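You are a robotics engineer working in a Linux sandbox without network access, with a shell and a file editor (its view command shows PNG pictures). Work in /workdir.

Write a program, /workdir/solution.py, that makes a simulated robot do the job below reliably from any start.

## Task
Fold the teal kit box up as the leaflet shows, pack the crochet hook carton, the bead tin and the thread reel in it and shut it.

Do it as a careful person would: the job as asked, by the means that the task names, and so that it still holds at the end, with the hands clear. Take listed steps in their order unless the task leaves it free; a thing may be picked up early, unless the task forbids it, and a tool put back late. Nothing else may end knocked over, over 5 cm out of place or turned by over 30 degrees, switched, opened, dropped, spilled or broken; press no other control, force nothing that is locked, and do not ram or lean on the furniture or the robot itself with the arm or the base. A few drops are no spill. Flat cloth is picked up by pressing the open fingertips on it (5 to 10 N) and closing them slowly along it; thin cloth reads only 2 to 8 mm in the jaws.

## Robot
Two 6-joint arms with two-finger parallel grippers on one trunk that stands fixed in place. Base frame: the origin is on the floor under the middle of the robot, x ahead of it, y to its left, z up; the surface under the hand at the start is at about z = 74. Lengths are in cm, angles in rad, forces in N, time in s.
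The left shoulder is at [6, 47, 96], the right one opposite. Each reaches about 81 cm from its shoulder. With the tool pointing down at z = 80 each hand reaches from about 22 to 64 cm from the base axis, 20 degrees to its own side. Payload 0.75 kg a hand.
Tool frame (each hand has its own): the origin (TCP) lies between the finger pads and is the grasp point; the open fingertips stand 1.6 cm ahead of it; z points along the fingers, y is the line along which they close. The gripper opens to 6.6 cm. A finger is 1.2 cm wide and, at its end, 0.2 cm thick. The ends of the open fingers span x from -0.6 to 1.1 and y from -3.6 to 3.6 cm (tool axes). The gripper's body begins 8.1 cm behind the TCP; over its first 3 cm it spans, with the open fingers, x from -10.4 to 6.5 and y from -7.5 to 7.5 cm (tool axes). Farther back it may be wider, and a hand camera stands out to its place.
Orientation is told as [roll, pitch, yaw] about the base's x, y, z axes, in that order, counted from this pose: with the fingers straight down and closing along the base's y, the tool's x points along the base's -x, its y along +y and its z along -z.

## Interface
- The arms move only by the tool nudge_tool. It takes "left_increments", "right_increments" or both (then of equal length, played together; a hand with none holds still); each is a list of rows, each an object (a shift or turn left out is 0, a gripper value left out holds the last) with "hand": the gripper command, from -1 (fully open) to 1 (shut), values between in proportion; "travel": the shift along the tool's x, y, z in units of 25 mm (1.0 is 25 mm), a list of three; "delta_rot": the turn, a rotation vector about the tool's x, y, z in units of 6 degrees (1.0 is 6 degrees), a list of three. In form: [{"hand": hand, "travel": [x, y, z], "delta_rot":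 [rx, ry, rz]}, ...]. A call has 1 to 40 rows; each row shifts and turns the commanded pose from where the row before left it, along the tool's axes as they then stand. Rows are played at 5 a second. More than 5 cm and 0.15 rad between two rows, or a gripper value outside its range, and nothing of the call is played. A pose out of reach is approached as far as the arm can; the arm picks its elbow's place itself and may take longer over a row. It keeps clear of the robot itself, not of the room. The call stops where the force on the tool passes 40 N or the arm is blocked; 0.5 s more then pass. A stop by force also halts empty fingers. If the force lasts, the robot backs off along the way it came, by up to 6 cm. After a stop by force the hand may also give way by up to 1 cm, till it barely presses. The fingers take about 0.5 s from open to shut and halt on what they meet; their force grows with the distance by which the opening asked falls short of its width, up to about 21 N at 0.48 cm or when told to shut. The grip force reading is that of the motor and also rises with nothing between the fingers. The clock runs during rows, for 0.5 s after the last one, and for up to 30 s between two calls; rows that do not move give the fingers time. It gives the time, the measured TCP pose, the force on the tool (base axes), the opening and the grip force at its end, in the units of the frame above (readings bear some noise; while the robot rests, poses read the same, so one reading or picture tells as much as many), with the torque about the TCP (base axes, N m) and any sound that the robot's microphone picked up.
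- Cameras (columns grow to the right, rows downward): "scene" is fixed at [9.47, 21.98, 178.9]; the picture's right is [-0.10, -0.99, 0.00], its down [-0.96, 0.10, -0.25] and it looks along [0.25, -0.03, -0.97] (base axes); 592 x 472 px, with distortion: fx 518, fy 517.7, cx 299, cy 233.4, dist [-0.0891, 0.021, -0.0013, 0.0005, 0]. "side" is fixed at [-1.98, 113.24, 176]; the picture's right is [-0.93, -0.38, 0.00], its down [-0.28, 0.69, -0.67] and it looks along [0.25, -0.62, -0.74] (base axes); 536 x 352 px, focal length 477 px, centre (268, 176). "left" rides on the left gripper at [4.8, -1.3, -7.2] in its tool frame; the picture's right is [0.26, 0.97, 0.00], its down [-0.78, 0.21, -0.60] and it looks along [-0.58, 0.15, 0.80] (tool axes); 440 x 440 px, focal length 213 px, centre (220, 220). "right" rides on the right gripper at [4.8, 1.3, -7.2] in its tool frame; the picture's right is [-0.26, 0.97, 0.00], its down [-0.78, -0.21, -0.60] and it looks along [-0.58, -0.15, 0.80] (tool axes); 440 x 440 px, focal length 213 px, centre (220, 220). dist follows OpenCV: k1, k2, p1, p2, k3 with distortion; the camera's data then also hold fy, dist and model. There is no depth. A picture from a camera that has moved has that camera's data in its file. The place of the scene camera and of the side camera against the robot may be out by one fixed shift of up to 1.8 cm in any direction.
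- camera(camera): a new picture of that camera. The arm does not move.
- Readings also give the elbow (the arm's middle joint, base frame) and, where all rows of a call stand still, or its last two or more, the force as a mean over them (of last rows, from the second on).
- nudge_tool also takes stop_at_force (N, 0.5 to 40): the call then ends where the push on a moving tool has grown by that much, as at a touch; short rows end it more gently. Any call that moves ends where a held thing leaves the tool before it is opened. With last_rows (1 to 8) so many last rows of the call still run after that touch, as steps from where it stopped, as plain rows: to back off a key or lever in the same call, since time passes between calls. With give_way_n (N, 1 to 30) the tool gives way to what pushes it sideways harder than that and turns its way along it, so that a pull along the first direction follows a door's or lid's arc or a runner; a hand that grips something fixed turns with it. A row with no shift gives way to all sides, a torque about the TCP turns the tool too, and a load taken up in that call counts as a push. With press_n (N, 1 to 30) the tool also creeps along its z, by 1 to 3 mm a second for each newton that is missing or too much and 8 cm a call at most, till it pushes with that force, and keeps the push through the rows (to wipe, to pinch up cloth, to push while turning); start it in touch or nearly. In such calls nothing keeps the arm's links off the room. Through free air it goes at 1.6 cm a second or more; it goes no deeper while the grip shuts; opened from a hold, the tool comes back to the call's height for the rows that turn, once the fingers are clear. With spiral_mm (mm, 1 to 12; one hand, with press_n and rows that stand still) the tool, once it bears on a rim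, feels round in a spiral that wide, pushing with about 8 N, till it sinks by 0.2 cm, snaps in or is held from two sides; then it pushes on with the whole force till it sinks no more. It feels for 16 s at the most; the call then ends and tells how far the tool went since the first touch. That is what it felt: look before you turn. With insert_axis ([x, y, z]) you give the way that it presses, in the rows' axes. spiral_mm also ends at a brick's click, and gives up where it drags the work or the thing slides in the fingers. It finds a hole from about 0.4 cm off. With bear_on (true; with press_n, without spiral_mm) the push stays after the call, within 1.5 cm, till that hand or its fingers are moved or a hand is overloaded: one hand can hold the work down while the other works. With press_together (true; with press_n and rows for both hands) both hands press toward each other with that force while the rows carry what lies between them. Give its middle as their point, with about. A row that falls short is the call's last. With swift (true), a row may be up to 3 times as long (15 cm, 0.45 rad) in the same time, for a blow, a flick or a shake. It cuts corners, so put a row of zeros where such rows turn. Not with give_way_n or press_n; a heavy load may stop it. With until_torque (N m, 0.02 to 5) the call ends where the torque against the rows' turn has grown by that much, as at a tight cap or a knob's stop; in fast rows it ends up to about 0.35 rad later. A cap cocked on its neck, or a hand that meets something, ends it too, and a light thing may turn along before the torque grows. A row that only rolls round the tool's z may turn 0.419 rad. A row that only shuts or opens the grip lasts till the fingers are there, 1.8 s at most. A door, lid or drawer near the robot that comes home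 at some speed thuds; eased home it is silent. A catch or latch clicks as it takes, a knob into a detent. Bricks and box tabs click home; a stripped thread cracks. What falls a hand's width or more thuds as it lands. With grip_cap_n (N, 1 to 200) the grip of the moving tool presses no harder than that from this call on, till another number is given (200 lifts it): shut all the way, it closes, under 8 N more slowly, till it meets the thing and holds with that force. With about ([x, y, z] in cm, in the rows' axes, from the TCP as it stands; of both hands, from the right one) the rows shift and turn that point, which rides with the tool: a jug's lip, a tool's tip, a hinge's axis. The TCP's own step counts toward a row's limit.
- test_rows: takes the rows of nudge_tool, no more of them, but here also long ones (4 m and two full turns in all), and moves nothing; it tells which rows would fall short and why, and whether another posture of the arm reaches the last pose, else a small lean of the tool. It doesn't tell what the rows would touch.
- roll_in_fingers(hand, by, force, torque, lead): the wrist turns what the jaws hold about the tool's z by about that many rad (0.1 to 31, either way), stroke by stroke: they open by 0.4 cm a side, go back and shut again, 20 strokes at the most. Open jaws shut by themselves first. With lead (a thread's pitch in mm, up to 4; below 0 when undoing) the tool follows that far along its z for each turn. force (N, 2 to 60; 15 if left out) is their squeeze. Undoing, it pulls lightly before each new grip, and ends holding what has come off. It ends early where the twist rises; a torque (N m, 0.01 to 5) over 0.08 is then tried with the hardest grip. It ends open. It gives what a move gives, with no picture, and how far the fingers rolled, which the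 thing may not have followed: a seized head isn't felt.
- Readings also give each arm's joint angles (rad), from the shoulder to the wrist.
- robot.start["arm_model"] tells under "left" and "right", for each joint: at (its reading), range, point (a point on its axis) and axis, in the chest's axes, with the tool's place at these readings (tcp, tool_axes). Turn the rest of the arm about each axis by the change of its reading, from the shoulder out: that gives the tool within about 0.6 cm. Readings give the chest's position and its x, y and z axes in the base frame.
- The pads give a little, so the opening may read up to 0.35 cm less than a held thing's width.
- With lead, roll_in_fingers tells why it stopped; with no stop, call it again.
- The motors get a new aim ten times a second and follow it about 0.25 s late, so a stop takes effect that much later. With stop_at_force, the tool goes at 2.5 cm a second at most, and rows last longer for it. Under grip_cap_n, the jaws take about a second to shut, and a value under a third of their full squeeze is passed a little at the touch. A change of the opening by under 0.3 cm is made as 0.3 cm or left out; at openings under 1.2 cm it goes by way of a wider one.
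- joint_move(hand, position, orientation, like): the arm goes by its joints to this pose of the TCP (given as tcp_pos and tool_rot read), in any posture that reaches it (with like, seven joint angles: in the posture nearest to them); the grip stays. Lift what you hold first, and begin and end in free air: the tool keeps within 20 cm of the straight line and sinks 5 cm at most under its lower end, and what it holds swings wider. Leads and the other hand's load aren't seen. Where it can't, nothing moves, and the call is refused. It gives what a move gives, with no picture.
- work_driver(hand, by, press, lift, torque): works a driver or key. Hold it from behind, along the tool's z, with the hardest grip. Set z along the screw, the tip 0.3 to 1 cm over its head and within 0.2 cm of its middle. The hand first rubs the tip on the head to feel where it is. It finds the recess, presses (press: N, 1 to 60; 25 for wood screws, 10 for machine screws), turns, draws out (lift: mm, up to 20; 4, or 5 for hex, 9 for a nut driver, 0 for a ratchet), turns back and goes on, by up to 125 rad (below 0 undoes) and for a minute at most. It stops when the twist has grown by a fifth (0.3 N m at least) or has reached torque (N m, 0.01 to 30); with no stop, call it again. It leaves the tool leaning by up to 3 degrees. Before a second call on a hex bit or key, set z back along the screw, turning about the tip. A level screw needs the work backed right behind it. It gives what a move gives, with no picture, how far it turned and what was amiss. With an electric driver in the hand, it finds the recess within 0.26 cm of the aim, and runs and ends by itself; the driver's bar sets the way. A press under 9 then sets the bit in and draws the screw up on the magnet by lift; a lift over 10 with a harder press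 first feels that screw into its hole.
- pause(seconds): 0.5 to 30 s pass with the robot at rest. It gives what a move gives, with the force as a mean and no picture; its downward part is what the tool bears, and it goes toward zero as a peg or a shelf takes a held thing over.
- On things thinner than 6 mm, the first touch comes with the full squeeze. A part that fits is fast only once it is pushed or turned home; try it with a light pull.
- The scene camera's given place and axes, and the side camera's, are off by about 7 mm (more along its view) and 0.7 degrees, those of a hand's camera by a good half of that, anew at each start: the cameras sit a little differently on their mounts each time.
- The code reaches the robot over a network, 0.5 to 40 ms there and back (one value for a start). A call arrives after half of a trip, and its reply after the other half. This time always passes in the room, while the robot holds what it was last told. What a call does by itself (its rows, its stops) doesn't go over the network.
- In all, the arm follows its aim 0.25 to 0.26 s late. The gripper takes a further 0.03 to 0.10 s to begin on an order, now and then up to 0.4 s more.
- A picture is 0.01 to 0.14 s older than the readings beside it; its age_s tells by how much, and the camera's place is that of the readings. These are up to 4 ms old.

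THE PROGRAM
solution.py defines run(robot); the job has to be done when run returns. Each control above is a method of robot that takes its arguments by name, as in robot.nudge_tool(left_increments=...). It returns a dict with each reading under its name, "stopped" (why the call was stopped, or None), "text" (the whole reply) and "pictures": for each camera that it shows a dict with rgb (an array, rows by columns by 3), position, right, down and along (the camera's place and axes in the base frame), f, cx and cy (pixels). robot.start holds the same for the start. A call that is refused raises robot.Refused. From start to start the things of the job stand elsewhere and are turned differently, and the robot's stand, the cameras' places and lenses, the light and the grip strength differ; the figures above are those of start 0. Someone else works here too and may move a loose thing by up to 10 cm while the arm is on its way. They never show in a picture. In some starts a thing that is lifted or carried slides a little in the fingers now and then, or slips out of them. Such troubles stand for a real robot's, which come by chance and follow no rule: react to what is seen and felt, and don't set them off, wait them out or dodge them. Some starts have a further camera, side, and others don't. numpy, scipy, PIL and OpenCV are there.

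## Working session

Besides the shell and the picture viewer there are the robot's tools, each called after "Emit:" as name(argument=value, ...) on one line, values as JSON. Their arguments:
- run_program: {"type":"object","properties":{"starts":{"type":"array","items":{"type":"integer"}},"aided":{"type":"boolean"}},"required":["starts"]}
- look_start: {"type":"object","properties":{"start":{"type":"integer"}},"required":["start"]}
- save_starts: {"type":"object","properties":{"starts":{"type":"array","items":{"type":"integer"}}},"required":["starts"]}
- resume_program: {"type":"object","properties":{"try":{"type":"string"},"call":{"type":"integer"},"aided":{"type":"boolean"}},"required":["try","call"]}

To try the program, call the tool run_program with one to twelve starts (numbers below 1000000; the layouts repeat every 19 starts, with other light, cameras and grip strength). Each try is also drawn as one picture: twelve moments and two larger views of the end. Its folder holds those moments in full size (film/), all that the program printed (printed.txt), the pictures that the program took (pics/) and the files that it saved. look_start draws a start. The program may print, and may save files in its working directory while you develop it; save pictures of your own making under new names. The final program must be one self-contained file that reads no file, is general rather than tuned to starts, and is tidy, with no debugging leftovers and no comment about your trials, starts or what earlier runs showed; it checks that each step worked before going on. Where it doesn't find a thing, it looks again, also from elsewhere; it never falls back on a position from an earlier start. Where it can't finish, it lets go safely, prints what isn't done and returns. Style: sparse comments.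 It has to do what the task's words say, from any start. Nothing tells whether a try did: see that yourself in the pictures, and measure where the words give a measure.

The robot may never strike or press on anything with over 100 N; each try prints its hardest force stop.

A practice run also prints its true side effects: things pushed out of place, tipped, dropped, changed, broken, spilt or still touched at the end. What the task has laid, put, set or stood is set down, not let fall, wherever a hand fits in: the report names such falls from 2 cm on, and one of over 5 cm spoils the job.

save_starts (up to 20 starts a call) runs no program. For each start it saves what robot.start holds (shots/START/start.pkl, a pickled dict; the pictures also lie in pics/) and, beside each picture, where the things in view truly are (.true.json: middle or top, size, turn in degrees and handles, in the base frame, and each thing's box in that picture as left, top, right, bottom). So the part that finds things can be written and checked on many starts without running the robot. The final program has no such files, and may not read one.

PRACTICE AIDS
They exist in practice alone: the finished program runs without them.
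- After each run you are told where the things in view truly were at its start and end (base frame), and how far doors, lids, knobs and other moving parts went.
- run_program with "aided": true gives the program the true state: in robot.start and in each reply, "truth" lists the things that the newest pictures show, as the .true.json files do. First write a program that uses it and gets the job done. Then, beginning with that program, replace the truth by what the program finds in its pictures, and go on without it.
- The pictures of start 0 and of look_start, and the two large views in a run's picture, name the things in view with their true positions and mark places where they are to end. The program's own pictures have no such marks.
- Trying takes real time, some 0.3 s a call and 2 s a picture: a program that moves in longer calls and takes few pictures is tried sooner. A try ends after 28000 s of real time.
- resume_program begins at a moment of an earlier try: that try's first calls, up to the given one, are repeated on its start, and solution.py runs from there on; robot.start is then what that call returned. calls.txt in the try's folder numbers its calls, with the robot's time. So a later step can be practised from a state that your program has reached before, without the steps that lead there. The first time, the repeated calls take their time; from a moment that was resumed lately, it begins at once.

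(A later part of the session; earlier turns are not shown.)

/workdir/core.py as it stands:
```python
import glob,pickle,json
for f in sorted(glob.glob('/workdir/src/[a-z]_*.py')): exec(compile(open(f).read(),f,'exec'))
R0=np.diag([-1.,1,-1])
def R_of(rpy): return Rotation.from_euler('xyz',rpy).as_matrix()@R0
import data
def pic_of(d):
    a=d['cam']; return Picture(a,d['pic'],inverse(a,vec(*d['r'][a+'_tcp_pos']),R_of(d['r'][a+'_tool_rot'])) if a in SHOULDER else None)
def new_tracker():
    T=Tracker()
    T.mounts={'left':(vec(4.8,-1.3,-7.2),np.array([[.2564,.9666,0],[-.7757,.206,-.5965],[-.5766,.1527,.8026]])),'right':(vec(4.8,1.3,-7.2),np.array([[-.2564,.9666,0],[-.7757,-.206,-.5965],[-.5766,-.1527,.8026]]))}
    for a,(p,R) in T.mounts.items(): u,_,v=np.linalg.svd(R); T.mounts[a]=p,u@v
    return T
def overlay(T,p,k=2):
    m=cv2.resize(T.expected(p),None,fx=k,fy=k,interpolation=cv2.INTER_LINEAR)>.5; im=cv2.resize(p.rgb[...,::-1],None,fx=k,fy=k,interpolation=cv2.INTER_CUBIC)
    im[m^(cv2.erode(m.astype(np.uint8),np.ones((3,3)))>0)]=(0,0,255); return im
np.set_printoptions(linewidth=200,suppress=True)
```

View /workdir/runs/060_start48/film.png

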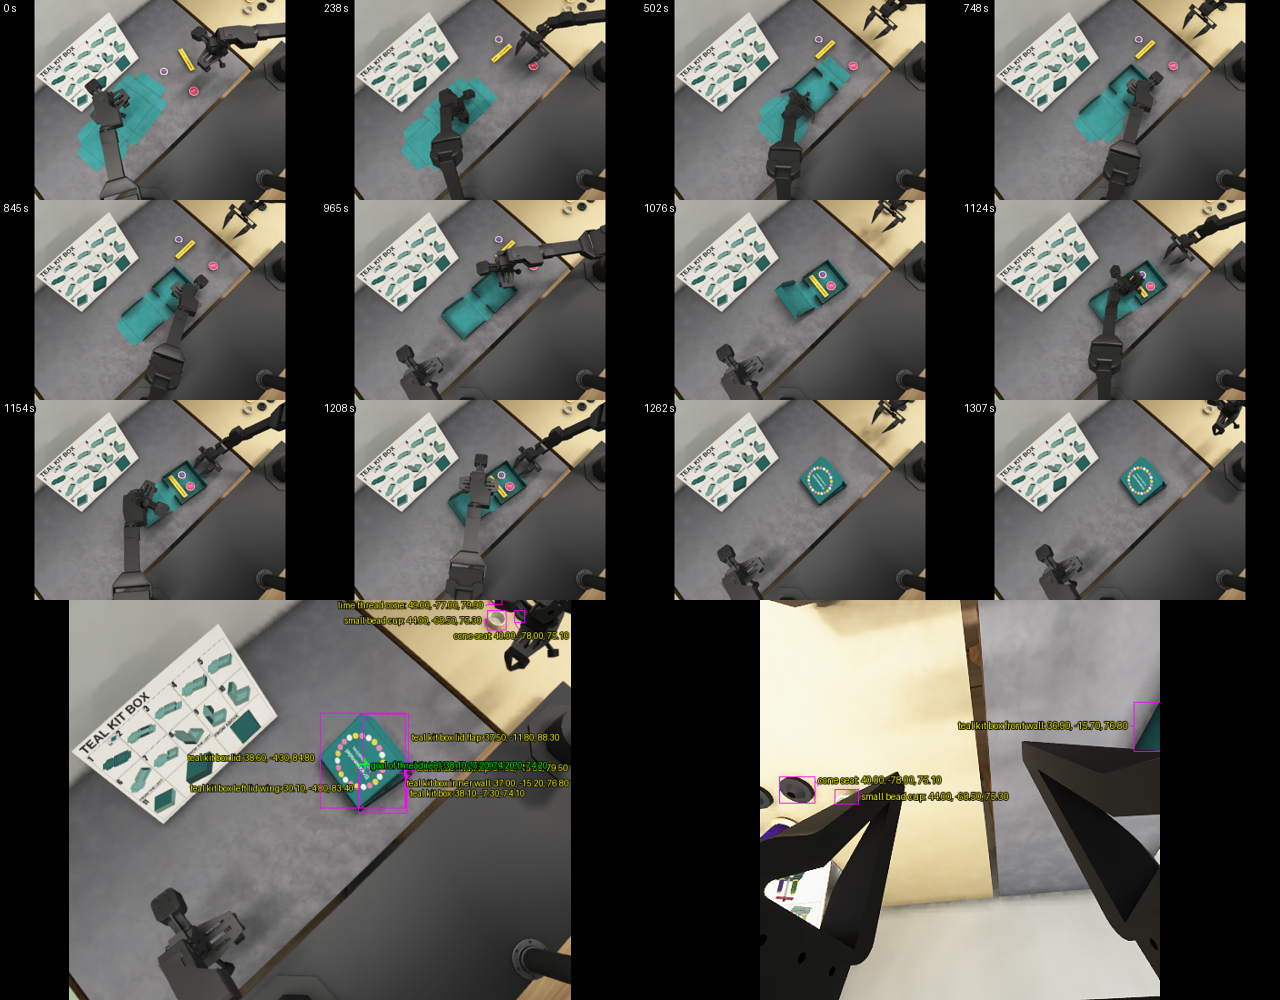

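```bash
cd /workdir && awk '/== 12/,0' runs/060_start48/trace.txt | grep -v "\. travel" | cut -c1-190 | head -120
```

```text
617 == 12 shut the lid
620   BLIND sr q0.21 0.30 92 c219 (38.5 -1.4 -0) bw 88~2 l 90~6 fl 86~4 
620   BLIND sr q0.22 0.40 51 c219 (38.5 -1.4 -0) bw 88~3 l 64~8 fl 78~8 
620   SEE sr q0.06 0.00 2 c205 (38.4 -1.4 -0) bw 11~4 l 6~5 fl 80~4 
620   SEE sr q0.06 0.00 16 c218 (38.5 -1.4 -0) bw 5~4 l 13~6 fl 79~4 
620 bear_on_front
622   . bear_on_front  R8 (0.07 -6.60 5.78) g4.03/1 F[-5, -15, 27] 
625   BLIND sl q0.21 0.00 2 c219 (38.4 -1.4 -0) bw 11~4 l 6~5 fl 80~4 
625   SEE sl q0.19 0.00 1 c385 (38.7 -1.2 0) fw 90~3 t 94~8 iw 87~10 bw 8~3 l 11~3 fl 81~2 ns 90~1 nw 92~2 nfe 88~7 nbe 87~4 fs 93~2 fw 90~2 ffe 90~9 fbe 90~5 
625 bring_lid_over
627   . bring_lid_over  L40 (1.47 3.22 14.97) g0.00/25 F[-10, 22, 18] 
628   . bring_lid_over  L3 (2.22 1.98 14.76) g0.00/25 F[-8, 23, 23] 
629   .   R8 (-0.28 -10.88 7.07) g4.00/0 F[9, 6, -8] 
630   .   L11 (0.04 13.37 23.19) g0.00/25 F[10, -7, -4] 
634   SEE sr q0.20 0.06 49 c857 (38.1 -6.8 -6) fw 87~3 t 111~5 iw 109~5 bw 89~2 l 98~3 fl 85~4 nw 92~2 nfe 90~6 nbe 87~4 fw 90~2 ffe 85~7 fbe 90~5 
634   BLIND sr q0.31 0.04 64 c219 (38.7 -1.2 0) fw 90~3 t 94~8 iw 87~10 bw 88~3 l 64~8 fl 78~8 nw 92~2 nfe 88~7 nbe 87~4 fw 90~2 ffe 90~9 fbe 90~5 
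634   BLIND sr q0.11 0.01 58 c219 (38.7 -1.2 0) fw 90~3 t 94~8 iw 87~10 bw 16~7 l 7~7 fl 78~6 nw 92~2 nfe 88~7 nbe 87~4 fw 90~2 ffe 90~9 fbe 90~5 
634   SEE sr q0.10 0.01 55 c309 (38.1 -7.4 -7) fw 89~2 t 107~5 iw 108~5 bw 22~4 l 29~4 fl 85~5 nw 92~2 nfe 91~6 nbe 87~4 fw 90~2 ffe 86~6 fbe 90~5 
635   .   L3 (-15.53 50.38 22.23) g6.60/0 F[-2, 1, 2] 
636   .   R3 (3.42 -28.50 15.77) g6.60/0 F[2, -1, 5] 
639   BLIND sr q0.29 0.10 38 c219 (38.1 -7.4 -7) fw 89~2 t 107~5 iw 108~5 bw 88~2 l 90~6 fl 86~4 nw 92~2 nfe 91~6 nbe 87~4 fw 90~2 ffe 86~6 fbe 90~5 
639   BLIND sr q0.34 0.07 8 c219 (38.1 -7.4 -7) fw 89~2 t 107~5 iw 108~5 bw 88~3 l 64~8 fl 78~8 nw 92~2 nfe 91~6 nbe 87~4 fw 90~2 ffe 86~6 fbe 90~5 
639   SEE sr q0.05 0.00 10 c216 (38.1 -8.0 -7) fw 90~2 t 105~5 iw 107~5 bw 25~3 l 22~4 fl 83~4 nw 92~2 nfe 91~5 nbe 87~4 fw 90~2 ffe 86~5 fbe 90~4 
639   SEE sr q0.05 0.00 7 c213 (38.2 -7.8 -7) fw 90~2 t 106~5 iw 108~5 bw 20~4 l 30~4 fl 81~5 nw 92~2 nfe 91~5 nbe 87~4 fw 90~2 ffe 86~5 fbe 90~4 
639 bear_on_front
641   . bear_on_front  R8 (0.20 -6.85 5.59) g4.00/0 F[-5, -17, 30] 
644   BLIND sl q0.23 0.00 3 c219 (38.2 -7.8 -7) fw 90~2 t 106~5 iw 108~5 bw 20~4 l 30~4 fl 81~5 nfe 91~5 nbe 87~4 ffe 86~5 fbe 90~4 
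644   BLIND sl q0.22 0.00 1 c219 (38.2 -7.8 -7) fw 90~10 t 106~10 iw 108~10 bw 20~10 l 30~10 fl 81~10 ns 90~10 nw 92~10 nfe 91~10 nbe 87~10 fs 94~10 fw 90~10 ffe 86~10 fbe 90~10 
647   BLIND sl q0.23 0.00 2 c219 (38.2 -7.8 -7) fw 90~2 t 106~5 iw 108~5 bw 20~4 l 30~4 fl 81~5 nfe 91~5 nbe 87~4 ffe 86~5 fbe 90~4 
647   BLIND sl q0.23 0.01 2 c219 (38.2 -7.8 -7) fw 90~10 t 106~10 iw 108~10 bw 20~10 l 30~10 fl 81~10 ns 90~10 nw 92~10 nfe 91~10 nbe 87~10 fs 94~10 fw 90~10 ffe 86~10 fbe 90~10 
650   SEE sl q0.13 0.00 2 c412 (38.0 -7.9 -8) fw 90~2 t 104~5 iw 107~5 bw 21~2 l 28~2 fl 79~2 nfe 90~5 nbe 87~4 ffe 87~4 fbe 91~2 
650 bring_lid_over
652   . bring_lid_over  L20 (-0.12 8.71 4.72) g0.00/26 F[-8, 8, 5] 
653   . bring_lid_over  L11 (-0.05 6.23 6.10) g6.60/0 F[-8, 9, 2] 
654   . bring_lid_over  L8 (-0.28 2.78 9.03) g0.00/26 F[0, -1, 4] 
655   . bring_lid_over  L4 (-0.14 1.08 10.25) g0.00/25 F[-7, 9, 4] 
656   .   R8 (0.09 -10.93 7.23) g4.00/0 F[9, 5, -10] 
656 tuck_flap
657   . tuck_flap  R5 (0.07 -12.69 10.93) g4.00/0 F[-2, -3, -9] 
658   . tuck_flap  L3 (-0.13 1.02 9.18) g0.00/26 F[-3, 5, 4] 
660   BLIND sr q0.15 0.18 34 c219 (38.0 -7.9 -8) fw 90~2 t 104~5 iw 107~5 bw 90~2 l 65~5 fl 78~6 nfe 90~5 nbe 87~4 ffe 87~4 fbe 91~2 
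660   BLIND sr q0.16 0.17 26 c219 (38.0 -7.9 -8) fw 90~10 t 104~10 iw 107~10 bw 90~10 l 65~10 fl 78~10 ns 90~10 nw 92~10 nfe 90~10 nbe 87~10 fs 94~10 fw 90~10 ffe 87~10 fbe 91~10 
661   .   L11 (-0.32 13.00 20.79) g0.00/25 F[11, -9, -4] 
665   SEE sr q0.12 0.12 2 c773 (38.2 -7.6 -9) fw 88~2 t 104~5 iw 107~4 bw 88~2 l 93~3 fl 86~4 nfe 91~5 nbe 87~4 ffe 85~4 fbe 91~2 
665   SEE sr q0.15 0.12 13 c785 (38.1 -7.5 -9) fw 89~2 t 108~5 iw 103~5 bw 90~3 l 90~4 fl 78~8 nfe 91~5 nbe 88~4 ffe 85~4 fbe 91~2 
665   SEE sr q0.06 0.00 10 c215 (38.1 -8.0 -8) fw 91~2 t 102~4 iw 107~4 bw 2~3 l 0~5 fl 88~4 nfe 91~5 nbe 87~4 ffe 87~4 fbe 91~2 
665   SEE sr q0.07 0.00 26 c229 (38.1 -7.9 -8) fw 91~2 t 103~4 iw 106~4 bw -6~4 l 12~5 fl 86~5 nfe 90~4 nbe 87~3 ffe 87~4 fbe 91~2 
666   .   L3 (-16.36 50.96 22.18) g6.60/0 F[8, 0, 2] 
667   .   R3 (4.76 -34.85 15.83) g6.60/0 F[-9, 3, 1] 
669   SEE sr q0.13 0.12 2 c775 (38.1 -7.8 -9) fw 90~2 t 102~4 iw 106~4 bw 88~2 l 92~6 fl 86~4 nfe 91~4 nbe 87~3 ffe 86~4 fbe 91~2 
669   SEE sr q0.15 0.12 12 c787 (38.1 -7.7 -8) fw 90~2 t 103~4 iw 106~4 bw 90~3 l 90~3 fl 78~8 nfe 91~4 nbe 87~3 ffe 86~3 fbe 91~2 
669   SEE sr q0.06 0.00 11 c214 (38.1 -8.1 -8) fw 93~2 t 101~4 iw 106~4 bw 2~3 l -1~4 fl 87~3 nfe 91~4 nbe 87~3 ffe 87~4 fbe 90~2 
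669   SEE sr q0.08 0.00 25 c230 (38.1 -8.1 -8) fw 92~2 t 102~4 iw 106~4 bw -6~4 l 12~5 fl 87~5 nfe 91~4 nbe 87~3 ffe 87~3 fbe 91~2 
669 bear_on_front
671   . bear_on_front  R8 (-0.15 -6.74 5.77) g4.01/0 F[-6, -14, 26] 
674   BLIND sl q0.21 0.00 3 c219 (38.1 -8.1 -8) t 101~4 iw 106~4 bw 2~3 l -1~4 fl 87~3 nfe 91~4 nbe 87~3 ffe 87~4 fbe 90~2 
674   BLIND sl q0.21 0.00 1 c219 (38.1 -8.1 -8) fw 93~10 t 101~10 iw 106~10 bw 2~3 l -1~4 fl 87~10 ns 90~10 nw 92~10 nfe 91~10 nbe 87~10 fs 94~10 fw 90~10 ffe 87~10 fbe 90~10 
677   BLIND sl q0.24 0.00 6 c219 (38.1 -8.1 -8) t 101~4 iw 106~4 bw 2~3 l -1~4 fl 87~3 nfe 91~4 nbe 87~3 ffe 87~4 fbe 90~2 
677   BLIND sl q0.23 0.00 2 c219 (38.1 -8.1 -8) fw 93~10 t 101~10 iw 106~10 bw 2~3 l -1~4 fl 87~10 ns 90~10 nw 92~10 nfe 91~10 nbe 87~10 fs 94~10 fw 90~10 ffe 87~10 fbe 90~10 
680   SEE sl q0.12 0.00 1 c387 (38.1 -7.9 -8) t 101~4 iw 106~4 bw 3~2 l -1~2 fl 89~2 nfe 91~4 nbe 87~3 ffe 87~3 fbe 90~1 
680 bring_lid_over
682   . bring_lid_over  L40 (0.26 2.63 13.29) g0.00/25 F[-8, 10, 3] 
683   . bring_lid_over  L3 (0.20 1.44 11.69) g0.00/26 F[-9, 10, 4] 
684   . bring_lid_over  L3 (0.34 0.88 10.37) g0.00/26 F[-5, 5, 5] 
685   .   R8 (-0.10 -10.94 7.28) g4.00/0 F[8, 5, -9] 
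685 tuck_flap
686   . tuck_flap  R5 (0.10 -12.63 11.39) g4.00/0 F[-3, -1, -8] 
687   . tuck_flap  L3 (0.29 0.85 9.20) g0.00/26 F[-1, 3, 4] 
689   BLIND sr q0.16 0.17 34 c219 (38.1 -7.9 -8) t 101~4 iw 106~4 bw 90~2 l 65~5 fl 78~6 nfe 91~4 nbe 87~3 ffe 87~3 
689   BLIND sr q0.17 0.18 36 c219 (38.1 -7.9 -8) fw 93~10 t 101~10 iw 106~10 bw 90~10 l 65~10 fl 78~10 ns 90~10 nw 92~10 nfe 91~10 nbe 87~10 fs 94~10 fw 90~10 ffe 87~10 fbe 90~10 
690   .   L11 (-0.05 12.84 20.82) g0.00/26 F[11, -8, -5] 
694   SEE sr q0.12 0.14 2 c803 (38.2 -7.8 -9) t 102~4 iw 105~4 bw 88~2 l 93~3 fl 86~4 nfe 91~4 nbe 87~3 ffe 87~3 
694   SEE sr q0.15 0.14 12 c815 (38.2 -7.8 -9) t 102~4 iw 105~4 bw 90~3 l 90~4 fl 78~8 nfe 90~4 nbe 87~3 ffe 87~3 
694   SEE sr q0.06 0.00 3 c207 (38.1 -7.9 -8) t 101~4 iw 106~4 bw 5~3 l 3~4 fl 79~4 nfe 91~4 nbe 87~3 ffe 87~3 
694   SEE sr q0.06 0.00 20 c222 (38.2 -7.8 -8) t 101~4 iw 106~4 bw 1~4 l 9~6 fl 78~4 nfe 91~3 nbe 87~3 ffe 87~3 
695   .   L3 (-16.71 50.77 22.30) g6.60/0 F[8, 1, 0] 
696   .   R3 (4.72 -34.78 15.87) g6.60/0 F[-4, 2, 2] 
698   SEE sr q0.13 0.14 2 c804 (38.3 -7.8 -9) t 102~4 iw 105~4 bw 88~2 l 93~3 fl 86~4 nfe 91~3 nbe 87~3 ffe 87~3 
698   SEE sr q0.17 0.14 8 c821 (38.1 -7.7 -9) t 101~4 iw 105~4 bw 89~2 l 86~3 fl 78~7 nfe 91~3 nbe 87~3 ffe 87~3 
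698   SEE sr q0.05 0.00 4 c206 (38.2 -7.8 -8) t 101~4 iw 106~4 bw 6~3 l 2~4 fl 81~3 nfe 91~3 nbe 87~3 ffe 88~3 
698   SEE sr q0.06 0.00 20 c222 (38.2 -7.8 -8) t 101~4 iw 106~4 bw -1~4 l 11~5 fl 78~4 nfe 91~3 nbe 87~3 ffe 88~3 
698 bear_on_front
700   . bear_on_front  R8 (-0.08 -6.80 5.78) g4.00/0 F[-8, -15, 28] 
703   BLIND sl q0.21 0.00 14 c219 (38.2 -7.8 -8) t 101~4 iw 106~4 bw 6~3 l 2~4 fl 81~3 nfe 91~3 nbe 87~3 ffe 88~3 
703   BLIND sl q0.21 0.00 3 c219 (38.2 -7.8 -8) fw 93~10 t 101~10 iw 106~10 bw 6~10 l 2~4 fl 81~10 ns 90~10 nw 92~10 nfe 91~10 nbe 87~10 fs 94~10 fw 90~10 ffe 88~10 fbe 90~10 
706   BLIND sl q0.24 0.00 5 c219 (38.2 -7.8 -8) t 101~4 iw 106~4 bw 6~3 l 2~4 fl 81~3 nfe 91~3 nbe 87~3 ffe 88~3 
706   BLIND sl q0.23 0.00 4 c219 (38.2 -7.8 -8) fw 93~10 t 101~10 iw 106~10 bw 6~10 l 2~4 fl 81~10 ns 90~10 nw 92~10 nfe 91~10 nbe 87~10 fs 94~10 fw 90~10 ffe 88~10 fbe 90~10 
709   SEE sl q0.10 0.00 1 c401 (38.3 -7.6 -8) t 101~4 iw 106~4 bw 3~1 l 4~2 fl 84~2 nfe 91~3 nbe 87~3 ffe 87~3 
709 bring_lid_over
711   . bring_lid_over  L40 (0.05 2.69 12.90) g0.00/26 F[-8, 10, 4] 
712   . bring_lid_over  L3 (0.04 1.40 11.26) g0.00/26 F[-8, 10, 5] 
713   . bring_lid_over  L3 (0.04 0.99 9.82) g0.00/25 F[-8, 9, 5] 
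714   .   R8 (-0.10 -11.17 7.27) g4.00/0 F[8, 4, -10] 
714 tuck_flap
715   . tuck_flap  R5 (0.08 -12.77 11.33) g4.00/0 F[-1, -2, -7] 
716   . tuck_flap  L3 (0.08 0.93 8.83) g0.00/26 F[-5, 6, 5] 
718   BLIND sr q0.09 0.18 16 c219 (38.3 -7.6 -8) t 101~4 iw 106~4 bw 90~2 l 65~5 fl 78~6 nfe 91~3 nbe 87~3 ffe 87~3 
718   SEE sr q0.08 0.11 7 c340 (38.2 -7.5 -8) fw 90~3 t 91~9 iw 96~10 bw 88~2 l 71~2 fl 89~3 ns 88~1 nw 93~2 nfe 92~4 nbe 87~9 fs 92~2 fw 93~3 ffe 89~10 fbe 90~10 
719   . tuck_flap  R11 (0.06 -6.73 8.59) g4.00/0 F[-8, -6, 5] 
720   . tuck_flap  L5 (0.19 0.91 6.77) g0.00/26 F[-5, 5, 7] R5 (-0.11 -7.99 5.98) g4.00/0 F[4, 4, 4] 
721   . tuck_flap  R5 (-0.04 -14.24 11.87) g4.00/0 F[9, 4, -7] 
722   . tuck_flap  L4 (0.10 0.99 5.42) g0.00/26 F[-9, 9, 6] 
723   .   L11 (-0.04 12.78 17.20) g0.00/26 F[12, -8, -5] 
725   MISS right [-0.63 -0.12 -0.41] 0.8
727   SEE sr q0.11 0.00 41 c245 (38.4 -7.2 -8) fw 89~2 t 96~8 iw 100~9 bw 83~2 l 57~2 fl 90~3 nw 93~2 nfe 92~4 nbe 87~9 fs 92~2 fw 93~2 ffe 89~9 fbe 90~10 
727   SEE sr q0.08 0.00 8 c212 (38.4 -7.2 -8) fw 89~2 t 90~9 iw 95~10 bw 85~2 l 55~3 fl 92~4 nw 93~2 nfe 92~4 nbe 87~9 fs 92~2 fw 93~3 ffe 89~8 fbe 91~10 
727   BLIND sr q0.38 0.16 63 c219 (38.2 -7.5 -8) fw 90~3 t 91~9 iw 96~10 bw 16~7 l 7~7 fl 78~6 nw 93~2 nfe 92~4 nbe 87~9 fs 92~2 fw 93~3 ffe 89~10 fbe 90~10 
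727   SEE sr q0.08 0.00 15 c219 (38.2 -7.5 -8) fw 90~2 t 90~9 iw 95~10 bw 75~4 l 64~4 fl 83~4 nw 93~2 nfe 92~4 nbe 87~9 fs 92~2 fw 93~2 ffe 89~9 fbe 90~10 
728   .   L3 (-17.24 49.78 21.93) g6.60/0 F[3, 0, -1] 
729   .   R3 (4.02 -35.14 15.68) g6.60/0 F[0, 0, 3] 
731   SEE sr q0.10 0.00 40 c243 (38.4 -7.2 -8) fw 89~2 t 96~7 iw 99~8 bw 84~2 l 56~2 fl 90~3 nw 93~2 nfe 92~4 nbe 87~8 fs 92~2 fw 93~2 ffe 89~8 fbe 91~10 
731   SEE sr q0.07 0.00 8 c210 (38.3 -7.2 -8) fw 89~2 t 94~7 iw 98~8 bw 85~2 l 54~3 fl 92~4 nw 93~2 nfe 92~4 nbe 87~8 fs 92~2 fw 93~2 ffe 88~7 fbe 91~10 
731   BLIND sr q0.38 0.16 65 c219 (38.4 -7.2 -8) fw 89~2 t 90~9 iw 95~10 bw 16~7 l 7~7 fl 78~6 nw 93~2 nfe 92~4 nbe 87~9 fs 92~2 fw 93~3 ffe 89~8 fbe 91~10 
731   SEE sr q0.08 0.00 14 c217 (38.3 -7.5 -8) fw 89~2 t 90~9 iw 95~9 bw 75~4 l 64~4 fl 83~4 nw 92~2 nfe 92~4 nbe 87~8 fs 92~2 fw 93~2 ffe 89~6 fbe 91~10 
732   MISS right [0.63 0.02 0.28] 0.6
734   .   L7 (0.08 1.00 10.02) g0.00/23 F[0, 1, 4] 
734 tuck_flap
735   . tuck_flap  R3 (-0.02 -12.85 11.02) g4.00/0 F[0, -2, -7] 
736   . tuck_flap  L2 (0.10 1.03 9.16) g0.00/23 F[0, 2, 6] 
738   SEE sr q0.06 0.09 18 c390 (38.4 -7.1 -9) fw 85~1 t 91~4 iw 97~4 bw 86~1 l 74~1 fl 90~3 nfe 91~3 nbe 87~8 fs 91~1 fw 94~2 ffe 87~3 fbe 91~10 
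```

```bash
cd /workdir && awk '/== 12/,0' runs/060_start48/trace.txt | grep -v "\. travel" | cut -c1-170 | tail -n +121 | head -40; echo; awk '/== 8/,/== 12/' runs/060_start48/trace.txt | grep "SEE" | cut -c1-170 | tail -n 42 | head -42; cat rl.py | head -50
```

```text
739   . tuck_flap  R11 (-0.05 -6.90 8.38) g4.00/0 F[-7, -6, 6] 
740   . tuck_flap  L5 (0.38 0.93 7.22) g0.00/23 F[-8, 8, 4] R5 (-0.00 -7.86 6.05) g4.00/0 F[4, 3, 6] 
741   . tuck_flap  R5 (-0.21 -14.37 11.63) g4.00/0 F[10, 4, -7] 
742   . tuck_flap  L4 (0.47 0.99 6.16) g0.00/22 F[-8, 9, 7] 
743   .   L11 (0.12 13.15 17.76) g0.00/23 F[11, -9, -6] 
747   SEE sr q0.10 0.00 38 c241 (38.4 -7.2 -8) t 92~4 iw 97~4 bw 83~2 l 57~2 fl 90~3 nfe 91~3 nbe 87~8 ffe 87~2 fbe 91~10 
747   SEE sr q0.07 0.00 8 c210 (38.4 -7.1 -8) t 92~3 iw 97~4 bw 85~2 l 55~2 fl 91~4 nfe 91~3 nbe 88~8 ffe 87~2 fbe 91~10 
747   BLIND sr q0.39 0.16 61 c219 (38.4 -7.1 -9) t 91~4 iw 97~4 bw 16~7 l 7~7 fl 78~6 nfe 91~3 nbe 87~8 ffe 87~3 fbe 91~10 
747   SEE sr q0.08 0.00 15 c219 (38.3 -7.3 -9) t 91~3 iw 97~4 bw 77~4 l 62~4 fl 83~5 nfe 91~3 nbe 88~8 ffe 87~2 fbe 91~10 
747 -- calls 130 
748   .   L3 (-16.72 49.89 21.84) g6.60/0 F[-3, 0, 3] 
749   .   R3 (4.20 -34.61 15.97) g6.60/0 F[5, -2, 2] 

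324   SEE slr q0.02 0.00 2 c291 (38.6 -1.0 -0) nbe 89~2 fbe 91~2 
338   SEE slr q0.02 0.00 2 c382 (38.8 -1.2 -0) nbe 89~2 fw -2~3 fbe 91~2 
350   SEE slr q0.02 0.00 1 c377 (39.0 -1.4 -1) nbe 89~2 fw -5~3 
363   SEE slr q0.02 0.01 1 c368 (39.4 -1.6 -0) nbe 89~2 fw -4~3 
375   SEE slr q0.02 0.00 1 c373 (39.5 -1.9 0) nbe 89~2 fw -2~3 
391   SEE slr q0.02 0.00 2 c360 (39.4 -2.2 2) nbe 89~2 fw 25~4 
395   SEE slr q0.03 0.00 3 c455 (39.5 -2.2 2) nbe 89~2 fw 24~4 
404   SEE slr q0.02 0.01 2 c353 (39.4 -2.3 1) fw 43~2 
416   SEE slr q0.02 0.00 3 c333 (39.3 -2.2 1) fw 83~1 
423   SEE slr q0.02 0.00 2 c362 (39.4 -2.2 3) fw 91~1 
431   SEE slr q0.03 0.00 1 c235 (40.9 -1.4 0) ns 90~1 
434   SEE slr q0.02 0.00 2 c235 (40.9 -1.4 0)  
446   SEE slr q0.03 0.00 3 c225 (41.4 -1.6 0) nw 3~3 
457   SEE slr q0.02 0.00 2 c222 (41.4 -1.9 -1) nw 16~3 
469   SEE slr q0.02 0.00 6 c220 (42.3 -1.8 -2) nw 73~2 
476   SEE slr q0.03 0.00 4 c223 (43.7 -2.2 -3) nw 85~1 
484   SEE slr q0.02 0.00 1 c236 (41.2 -1.5 -0) ns 90~1 
491   SEE slr q0.03 0.00 4 c230 (42.3 -1.8 -2) nw 90~1 
494   SEE slr q0.03 0.00 2 c228 (42.3 -1.8 -2)  
502   SEE slr q0.02 0.00 1 c235 (38.7 -1.4 -0) ns 90~1 
514   SEE slr q0.03 0.01 3 c586 (38.8 -1.5 -1) fl -4~3 
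527   SEE slr q0.03 0.01 3 c580 (39.8 -2.0 1) fl 12~4 
540   SEE slr q0.03 0.00 6 c581 (40.1 -2.7 2) fl 76~1 
547   SEE slr q0.03 0.00 4 c572 (40.8 -4.0 3) fl 90~1 
556   SEE slr q0.04 0.00 1 c228 (38.3 -1.6 -0) ns 90~1 
562   SEE sl q0.04 0.00 0 c358 (38.5 -1.5 -0)  
573   SEE slr q0.05 0.00 3 c404 (38.4 -1.3 -1) bw 11~2 l 6~3 fl 86~2 
577   SEE sr q0.03 0.01 1 c406 (38.5 -1.4 -0) bw 11~2 l 6~2 
578   THINGS r tin UNSEEN reel UNSEEN carton UNSEEN
590   SEE sr q0.04 0.00 0 c390 (38.5 -1.4 -0) l 7~1 
591   THINGS r tin [35.1 -3.2] h180  reel UNSEEN carton UNSEEN
603   SEE sr q0.06 0.01 1 c415 (38.5 -1.4 -0)  
604   THINGS r tin [35.1 -3.2] h180  reel [42.8 -3.6] h90  carton UNSEEN
616   SEE sr q0.09 0.01 1 c419 (38.5 -1.4 -0)  
"""python3 rl.py RUN COLS [t] n.. : replays the looks that ended at calls n -> v/m.png (t: overlay the truth instead)"""
from core import *
NAMES={'left side':'near side','right side':'far side','left front ear':'near front ear','right front ear':'far front ear','left back ear':'near back ear','right back ear':'far back ear','front wall':'front','wall top':'top','inner wall':'inner','back wall':'back','lid':'lid','lid flap':'flap','left lid wing':'near wing','right lid wing':'far wing','crochet hook carton':'carton','bead tin':'tin','thread reel':'reel','box':'box'}
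class Run:
    def __init__(s,run):
        s.dir='/workdir/runs/'+run; s.L=pickle.load(open(s.dir+'/log.pkl','rb')); s.marks=pickle.load(open(s.dir+'/marks.pkl','rb'))
        s.looks,s.misses=pickle.load(open(s.dir+'/looks.pkl','rb'))
        m=pickle.loads(s.marks[max(s.marks)][1]); s.mounts,s.clear,s.bias=m[2],m[8],m[11]; s.shots={r['n']:r for r in s.L if 'camera' in r}
        s.files=dict(zip(s.shots,[f for f in sorted(glob.glob(s.dir+'/pics/*.png')) if '/000_' not in f][-len(s.shots):]))
    def picture(s,n):
        r=s.shots[n]; p=Picture(r['camera'],dict(r['data'],rgb=cv2.imread(s.files[n])[...,::-1].copy()),r['joints']); p.hide(r['balls'])
        if r['open'] and n>s.marks[1][0]: p.known*=s.clear[r['camera']]
        return p
    def tracker(s,look):
        T=Tracker(); T.mounts=s.mounts; T.state,T.P=[a.copy() for a in look['before']]; return T
    def truth(s,n):
        T={}
        for r in s.L:
            if r['n']<=n:
                for t in r.get('truth') or []:
                    k=t['name'].replace('teal kit box ','').replace('teal kit ','')
                    if k in NAMES: T[NAMES[k]]=dict(t,n=r['n'])
        return T
if __name__=='__main__':
    import sys
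    from montage import montage
    R=Run(sys.argv[1]); ims=[]; lab=[]
    for n in [int(a) for a in sys.argv[3:] if a!='t']:
        look=[l for l in R.looks if l['n']==n][0]; T=R.tracker(look); P=[R.picture(k) for k in look['pictures']]; loose=[k for k in FOLDS if T.spread(k)>1.8]
        ok=T.observe(*P); t=R.truth(n); print(n,ok,(T.state[:3]-R.bias-[*t['box']['centre'][:2],t['box']['yaw']]).round(2),*['%s %.0f[%.0f]'%(k,T[k],t[k]['now']) for k in loose if k in t])
        if 't' in sys.argv:
            for k in FOLDS:
                if k in t: T.expect(k,t[k]['now'],0)
            T.state[:3]=R.bias+[*t['box']['centre'][:2],t['box']['yaw']]
        for p in P:
            im=overlay(T,p,1); im=(im*(.5+.5*p.known[...,None])).astype(np.uint8); ims.append(im[::-1,::-1].copy() if p.camera in SHOULDER else im); lab.append('%d %s'%(n,p.camera))
    montage(ims,'v/m.png',int(sys.argv[2]),1.0 if len(ims)>3 else 1.2,lab)
```

```bash
cd /workdir && for r in runs/060_*; do echo $r; awk '/== 12/,0' $r/trace.txt | grep -E "bring_lid_over  |SEE sl" | cut -c1-190 | head -4; done; cat dev.py | head -130
```

```text
runs/060_start38
637   SEE sl q0.11 0.00 2 c407 (38.5 -1.6 -1) bw 14~2 l 7~2 fl 78~1 
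639   . bring_lid_over  L40 (-0.12 2.72 13.21) g0.00/22 F[-7, 8, 4] 
640   . bring_lid_over  L3 (-0.08 1.42 11.56) g0.00/23 F[-6, 8, 5] 
641   . bring_lid_over  L3 (-0.12 0.93 10.08) g0.00/23 F[-6, 7, 5] 
runs/060_start39
569   SEE sl q0.12 0.00 1 c279 (39.0 -0.9 -0) bw 13~2 l 9~2 fl 81~1 
571   . bring_lid_over  L40 (0.09 2.79 13.07) g0.00/17 F[-8, 8, 4] 
572   . bring_lid_over  L3 (0.08 1.56 11.36) g0.00/17 F[-8, 8, 4] 
573   . bring_lid_over  L3 (0.10 1.12 10.02) g0.00/18 F[-6, 6, 4] 
runs/060_start40
597   SEE sl q0.03 0.00 2 c390 (40.3 -1.9 1) bw 14~2 l 8~2 fl 81~1 
599   . bring_lid_over  L40 (-0.03 2.71 13.06) g0.00/22 F[-9, 8, 4] 
600   . bring_lid_over  L3 (-0.04 1.48 11.37) g0.00/22 F[-8, 9, 5] 
601   . bring_lid_over  L3 (-0.09 1.04 10.02) g0.00/22 F[-9, 9, 4] 
runs/060_start41
573   SEE sl q0.10 0.00 1 c385 (38.6 -1.0 1) bw 13~2 l 8~2 fl 78~1 
575   . bring_lid_over  L40 (-0.14 2.70 13.37) g0.00/26 F[-8, 8, 4] 
576   . bring_lid_over  L3 (-0.09 1.44 11.70) g0.00/26 F[-7, 7, 5] 
577   . bring_lid_over  L3 (-0.13 1.01 10.33) g0.00/26 F[-7, 7, 6] 
runs/060_start43
590   SEE sl q0.05 0.00 1 c505 (38.8 -0.6 1) bw 15~2 l 8~2 fl 77~1 
592   . bring_lid_over  L40 (0.11 2.81 13.02) g0.00/26 F[-7, 7, 4] 
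593   . bring_lid_over  L3 (0.02 1.64 11.22) g0.00/26 F[-7, 8, 5] 
594   . bring_lid_over  L3 (0.04 1.12 9.90) g0.00/26 F[-6, 7, 5] 
runs/060_start45
581   SEE sl q0.05 0.00 1 c310 (38.7 -0.8 -1) bw 14~2 l 7~2 fl 77~1 
583   . bring_lid_over  L40 (-0.25 2.91 13.19) g0.00/21 F[-7, 8, 4] 
584   . bring_lid_over  L3 (-0.21 1.61 11.44) g0.00/21 F[-7, 8, 5] 
585   . bring_lid_over  L3 (-0.20 1.17 10.09) g0.00/21 F[-8, 7, 3] 
runs/060_start46
611   SEE sl q0.16 0.00 1 c359 (39.0 -1.1 1) bw 14~2 l 7~2 fl 77~1 
613   . bring_lid_over  L40 (0.00 2.74 13.16) g0.00/22 F[-8, 8, 5] 
614   . bring_lid_over  L3 (0.02 1.56 11.44) g0.00/23 F[-8, 8, 6] 
615   . bring_lid_over  L3 (-0.02 1.03 10.06) g0.00/23 F[-5, 6, 4] 
runs/060_start47
542   SEE sl q0.09 0.00 2 c459 (38.7 -1.0 -0) bw 15~2 l 6~2 fl 77~1 
544   . bring_lid_over  L40 (-0.19 2.75 12.93) g0.00/15 F[-8, 8, 4] 
545   . bring_lid_over  L3 (-0.19 1.37 11.22) g0.00/14 F[-8, 8, 4] 
546   . bring_lid_over  L3 (-0.13 0.95 9.79) g0.00/14 F[-8, 8, 4] 
runs/060_start48
625   SEE sl q0.19 0.00 1 c385 (38.7 -1.2 0) fw 90~3 t 94~8 iw 87~10 bw 8~3 l 11~3 fl 81~2 ns 90~1 nw 92~2 nfe 88~7 nbe 87~4 fs 93~2 fw 90~2 ffe 90~9 fbe 90~5 
627   . bring_lid_over  L40 (1.47 3.22 14.97) g0.00/25 F[-10, 22, 18] 
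628   . bring_lid_over  L3 (2.22 1.98 14.76) g0.00/25 F[-8, 23, 23] 
650   SEE sl q0.13 0.00 2 c412 (38.0 -7.9 -8) fw 90~2 t 104~5 iw 107~5 bw 21~2 l 28~2 fl 79~2 nfe 90~5 nbe 87~4 ffe 87~4 fbe 91~2 
runs/060_start49
635   SEE sl q0.15 0.00 1 c229 (38.5 -1.2 -1) bw 13~1 l 6~1 fl 78~1 
637   . bring_lid_over  L40 (-0.21 2.85 13.20) g0.00/15 F[-8, 9, 3] 
638   . bring_lid_over  L3 (-0.21 1.60 11.41) g0.00/16 F[-7, 9, 5] 
639   . bring_lid_over  L3 (-0.19 1.10 10.17) g0.00/15 F[-5, 6, 6] 
runs/060_start50
653   SEE sl q0.13 0.00 1 c431 (38.7 -1.1 -0) bw 14~2 l 5~2 fl 78~1 
655   . bring_lid_over  L40 (-0.09 2.71 13.06) g0.00/26 F[-8, 8, 5] 
656   . bring_lid_over  L3 (-0.08 1.45 11.31) g0.00/26 F[-8, 9, 5] 
657   . bring_lid_over  L3 (-0.10 0.98 10.01) g0.00/26 F[-6, 7, 5] 
runs/060_start51
617   SEE sl q0.08 0.00 0 c366 (39.3 -1.4 1) bw 13~2 l 8~2 fl 78~1 
619   . bring_lid_over  L40 (-0.15 2.61 13.23) g0.00/23 F[-9, 8, 4] 
620   . bring_lid_over  L3 (-0.34 1.45 11.32) g0.00/23 F[-10, 9, 4] 
621   . bring_lid_over  L3 (-0.34 0.92 10.09) g0.00/23 F[-5, 4, 5] 


# ================================================================ dev layer
import pickle, traceback, glob, time
DEV = dict(resume=None, first=0, last=99, verbose=0)
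#OPTS
NAMES={'left side':'near side','right side':'far side','left front ear':'near front ear','right front ear':'far front ear','left back ear':'near back ear','right back ear':'far back ear','front wall':'front','wall top':'top','inner wall':'inner','back wall':'back','lid':'lid','lid flap':'flap','left lid wing':'near wing','right lid wing':'far wing','crochet hook carton':'carton','bead tin':'tin','thread reel':'reel','box':'box'}
def short(k): return {'flap':'fl','front':'fw','back':'bw','inner':'iw'}.get(k) or ''.join(w[0] for w in k.split())
class Spy:
    def __init__(s,robot): s.r=robot; s.start=robot.start; s.Refused=robot.Refused; s.n=0; s.log=[]; s.T={}; s.text=[]; s.job=None; s.tag=''; s.misses=[]; s.looks=[]; s.bias=np.zeros(3); s.take(robot.start)
    def take(s,r):
        for t in r.get('truth') or []:
            k=t['name'].replace('teal kit box ','').replace('teal kit ','')
            if k in NAMES: s.T[NAMES[k]]=dict(t,n=s.n)
        e=dict(r,n=s.n,tag=s.tag); e.pop('pictures',None); s.log.append(e)
    def say(s,*a): s.text.append('%3d '%s.n+' '.join(map(str,a)))
    def angles(s,fresh=False):
        if 'box' not in s.T: return ''
        b=s.T['box']; return ' '.join('%s=%.0f'%(short(k),s.T[k]['now']) for k in FOLDS if k in s.T and abs(s.T[k]['now'])>.5 and (not fresh or s.T[k]['n']==s.n))+' box %s %s t%s'%(b['centre'],b['yaw'],b['tilt'])
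    def nudge_tool(s,**k):
        s.n+=1
        try: r=s.r.nudge_tool(**k)
        except s.Refused as e: s.say('REFUSED',e); raise
        s.take(r); H=s.job.hands; keep=H.reading; H.reading=r; out=''
        for a in SHOULDER:
            if a+'_increments' in k:
                tip=about(UP,-s.job.box['yaw'])@(H.tip(a)-s.job.box.point(0,0)); out+=' %s%d (%.2f %.2f %.2f) g%.2f/%.0f F%s'%(a[0].upper(),len(k[a+'_increments']),*tip,r[a+'_finger_gap'],r[a+'_gripper_force'],np.round(r[a+'_contact_force']).astype(int).tolist())
        H.reading=keep
        extra=[l[:110] for l in r['text'].split('\n') if not l.startswith(('left_','right_','chest','time_s','left joints','right joints','stops so far'))]
        s.say('  .',s.tag,out,s.angles(1),*(['>>']+extra if extra else [])); return r
    def camera(s,camera):
        s.n+=1; r=s.r.camera(camera=camera); s.take(r)
        s.log[-1].update(camera=camera,data={k:v for k,v in r['pictures'][camera].items() if k!='rgb'},state=s.job.box.state.copy(),balls=[b for a in SHOULDER if a!=camera for b in arm_balls(s.job.hands.pose(a),vec(*s.job.hands.reading[a+'_elbow']),a)],open=camera in SHOULDER and s.job.hands.gap(camera)>6.1,joints=s.job.hands.joints(camera) if camera in SHOULDER else None); return r
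    def pause(s,seconds): s.n+=1; r=s.r.pause(seconds=seconds); s.take(r); return r
def traced(cls,name):
    f=getattr(cls,name)
    def g(self,*a,**k):
        old=SPY.tag; SPY.tag=name
        if name not in ('travel','stow'): SPY.say(name,*[np.round(x,1).tolist() if isinstance(x,np.ndarray) else x for x in a if isinstance(x,(str,int,float,np.ndarray,Spot))])
        try: return f(self,*a,**k)
        except Setback as e:
            if not getattr(e,'said',0): SPY.say('SETBACK',name,e); e.said=1; SPY.trouble.append('%d %s: %s'%(SPY.n,name,e))
            raise
        finally: SPY.tag=old
    setattr(cls,name,g)
for c,names in ((Hands,'travel'),(Bench,'slide_box carry find_things drag_blank'),(Folder,'lever_up overbend twist_ear crease_front roll_front_over press_home sweep_ear bear_on_front hold_down bring_lid_over tuck_flap press_lid')):
    for n in names.split():
        if hasattr(c,n): traced(c,n)
_observe=Tracker.observe; _misfit=Fit.misfit; _trim=Hands.trim
def misfit(self): SPY.quality=q=_misfit(self); return q
def trim(self,hand):
    p,a=self.pose(hand),self.aim[hand]; e=p.p-a.p; r=np.degrees(np.linalg.norm(turn_of(p.R@a.R.T))); SPY.misses.append((SPY.n,hand,*e,r))
    if np.linalg.norm(e)>.6 or r>1.5: SPY.say('  MISS',hand,e.round(2),'%.1f'%r)
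    _trim(self,hand)
def observe(self,*pictures):
    loose=[k for k in FOLDS if self.spread(k)>1.8]; SPY.quality=(9,9,9); before=self.state.copy(),self.P.copy(); ok=_observe(self,*pictures); T=SPY.T; e=''; fix=[]
    SPY.looks.append(dict(n=SPY.n,before=before,ok=ok,pictures=[p.number for p in pictures]))
    if 'box' in T:
        true=vec(*T['box']['centre'][:2],T['box']['yaw']); d=self.state[:3]-true
        if self.P[-1,-1]>0: SPY.bias=d*(1,1,0)
        d=d-SPY.bias; e='d(%.2f %.2f %.1f) '%tuple(d)
        if self.P[-1,-1]==0 and DEV.get('net'):
            if np.hypot(*d[:2])>.7 or abs(d[2])>2.5: fix.append('pose')
            fix+=[k for k in FOLDS if k in T and T[k]['n']>SPY.n-4 and self.spread(k)<4.5 and abs(T[k]['now']-self[k])>(16 if 'ear' in k or k in('top','inner') else 9)]
    SPY.say('  SEE' if ok else '  BLIND',''.join(p.camera[0] for p in pictures),'q%.2f %.2f %.0f'%tuple(SPY.quality),'c%.0f'%self.cost,'(%.1f %.1f %.0f)'%(self['x'],self['y'],self['yaw']),e+' '.join('%s %.0f~%.0f%s'%(short(k),self[k],self.spread(k),'[%.0f]'%T[k]['now'] if k in T else '') for k in loose),'NET '+' '.join(map(short,fix)) if fix and ok else '')
    if fix and ok:
        SPY.trouble.append('%d net %s'%(SPY.n,','.join(map(short,fix))))
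        for k,v in zip(('x','y','yaw'),true+SPY.bias): self.expect(k,v,.2)
        for k in fix:
            if k!='pose': self.expect(k,T[k]['now'],1)
    return ok
_picture=Hands.picture
def picture(self,camera): p=_picture(self,camera); p.number=SPY.n; return p
Tracker.observe,Fit.misfit,Hands.trim,Hands.picture=observe,misfit,trim,picture
_note=Bench.note_things
def note(self,picture,names=KINDS,*a):
    shown=_note(self,picture,names,*a); SPY.say('  THINGS',picture.camera[0],*['%s %s h%.0f %s'%(n,self.things[n].xy.round(1),self.things[n].heading,(self.things[n].xy-SPY.T[n]['centre'][:2]).round(1) if n in SPY.T else '') if n in shown else n+' UNSEEN' for n in names]); return shown
Bench.note_things=note
_attempt=Job.attempt
def attempt(self,step):
    k=[s for _,s in self.STEPS].index(step); H=self.hands; H.robot=None
    SPY.marks[k]=SPY.n,pickle.dumps((self.box.state,self.box.P,self.box.mounts,{n:tuple(s) for n,s in self.things.items()},{a:tuple(w) for a,w in H.command.items()},{a:tuple(w) for a,w in H.aim.items()},H.load,H.lag,H.clear,{k:v for k,v in H.reading.items() if k!='pictures'},SPY.T,SPY.bias)); H.robot=SPY
    if k>DEV['last']: raise KeyboardInterrupt
    SPY.say('==',k,self.STEPS[k][0]); n=SPY.n
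    try: return _attempt(self,step)
    finally: SPY.say('-- calls',SPY.n-n,SPY.angles()); SPY.summary.append('%d@%d'%(k,n))
Job.attempt=attempt
def run(robot):
    global SPY
    SPY=Spy(robot); SPY.marks={}; SPY.summary=[]; SPY.trouble=[]; job=SPY.job=Job.__new__(Job); t0=time.time()
    if DEV['resume']:
        H=job.hands=Hands.__new__(Hands); B=job.box=Tracker(); H.robot,H.tracker,H.pressing,H.heard=SPY,B,{},''
        found=[(np.abs(np.array(pickle.loads(b)[9]['left_tcp_pos']+pickle.loads(b)[9]['right_tcp_pos'])-np.r_[robot.start['left_tcp_pos'],robot.start['right_tcp_pos']]).sum()+abs(pickle.loads(b)[9]['time_s']-robot.start['time_s'])/20,k,n,b,f) for f in glob.glob('/workdir/runs/%s/marks.pkl'%DEV['resume']) for k,(n,b) in pickle.load(open(f,'rb')).items() if k==DEV['first']]
        err,_,SPY.n,blob,f=min(found); print('resumed',f.split('/')[-2],'%.2f'%err)
        B.state,B.P,B.mounts,things,cmd,aim,H.load,H.lag,H.clear,H.reading,SPY.T,SPY.bias=pickle.loads(blob)
        job.things={n:Spot(*s) for n,s in things.items()}; H.command={a:Way(*w) for a,w in cmd.items()}; H.aim={a:Way(*w) for a,w in aim.items()}
    else: job.__init__(SPY)
    try: job.work(DEV['first'])
    except KeyboardInterrupt: pass
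    except Exception: print(traceback.format_exc()[-900:])
    finally:
        open('trace.txt','w').write('\n'.join(SPY.text)+'\n'); pickle.dump(SPY.log,open('log.pkl','wb')); pickle.dump(SPY.marks,open('marks.pkl','wb')); pickle.dump((SPY.looks,SPY.misses),open('looks.pkl','wb'))
        print(' '.join(SPY.summary),'calls',SPY.n,'%.0fs'%(time.time()-t0)); print('; '.join(SPY.trouble)[:500]); print(SPY.angles())
```

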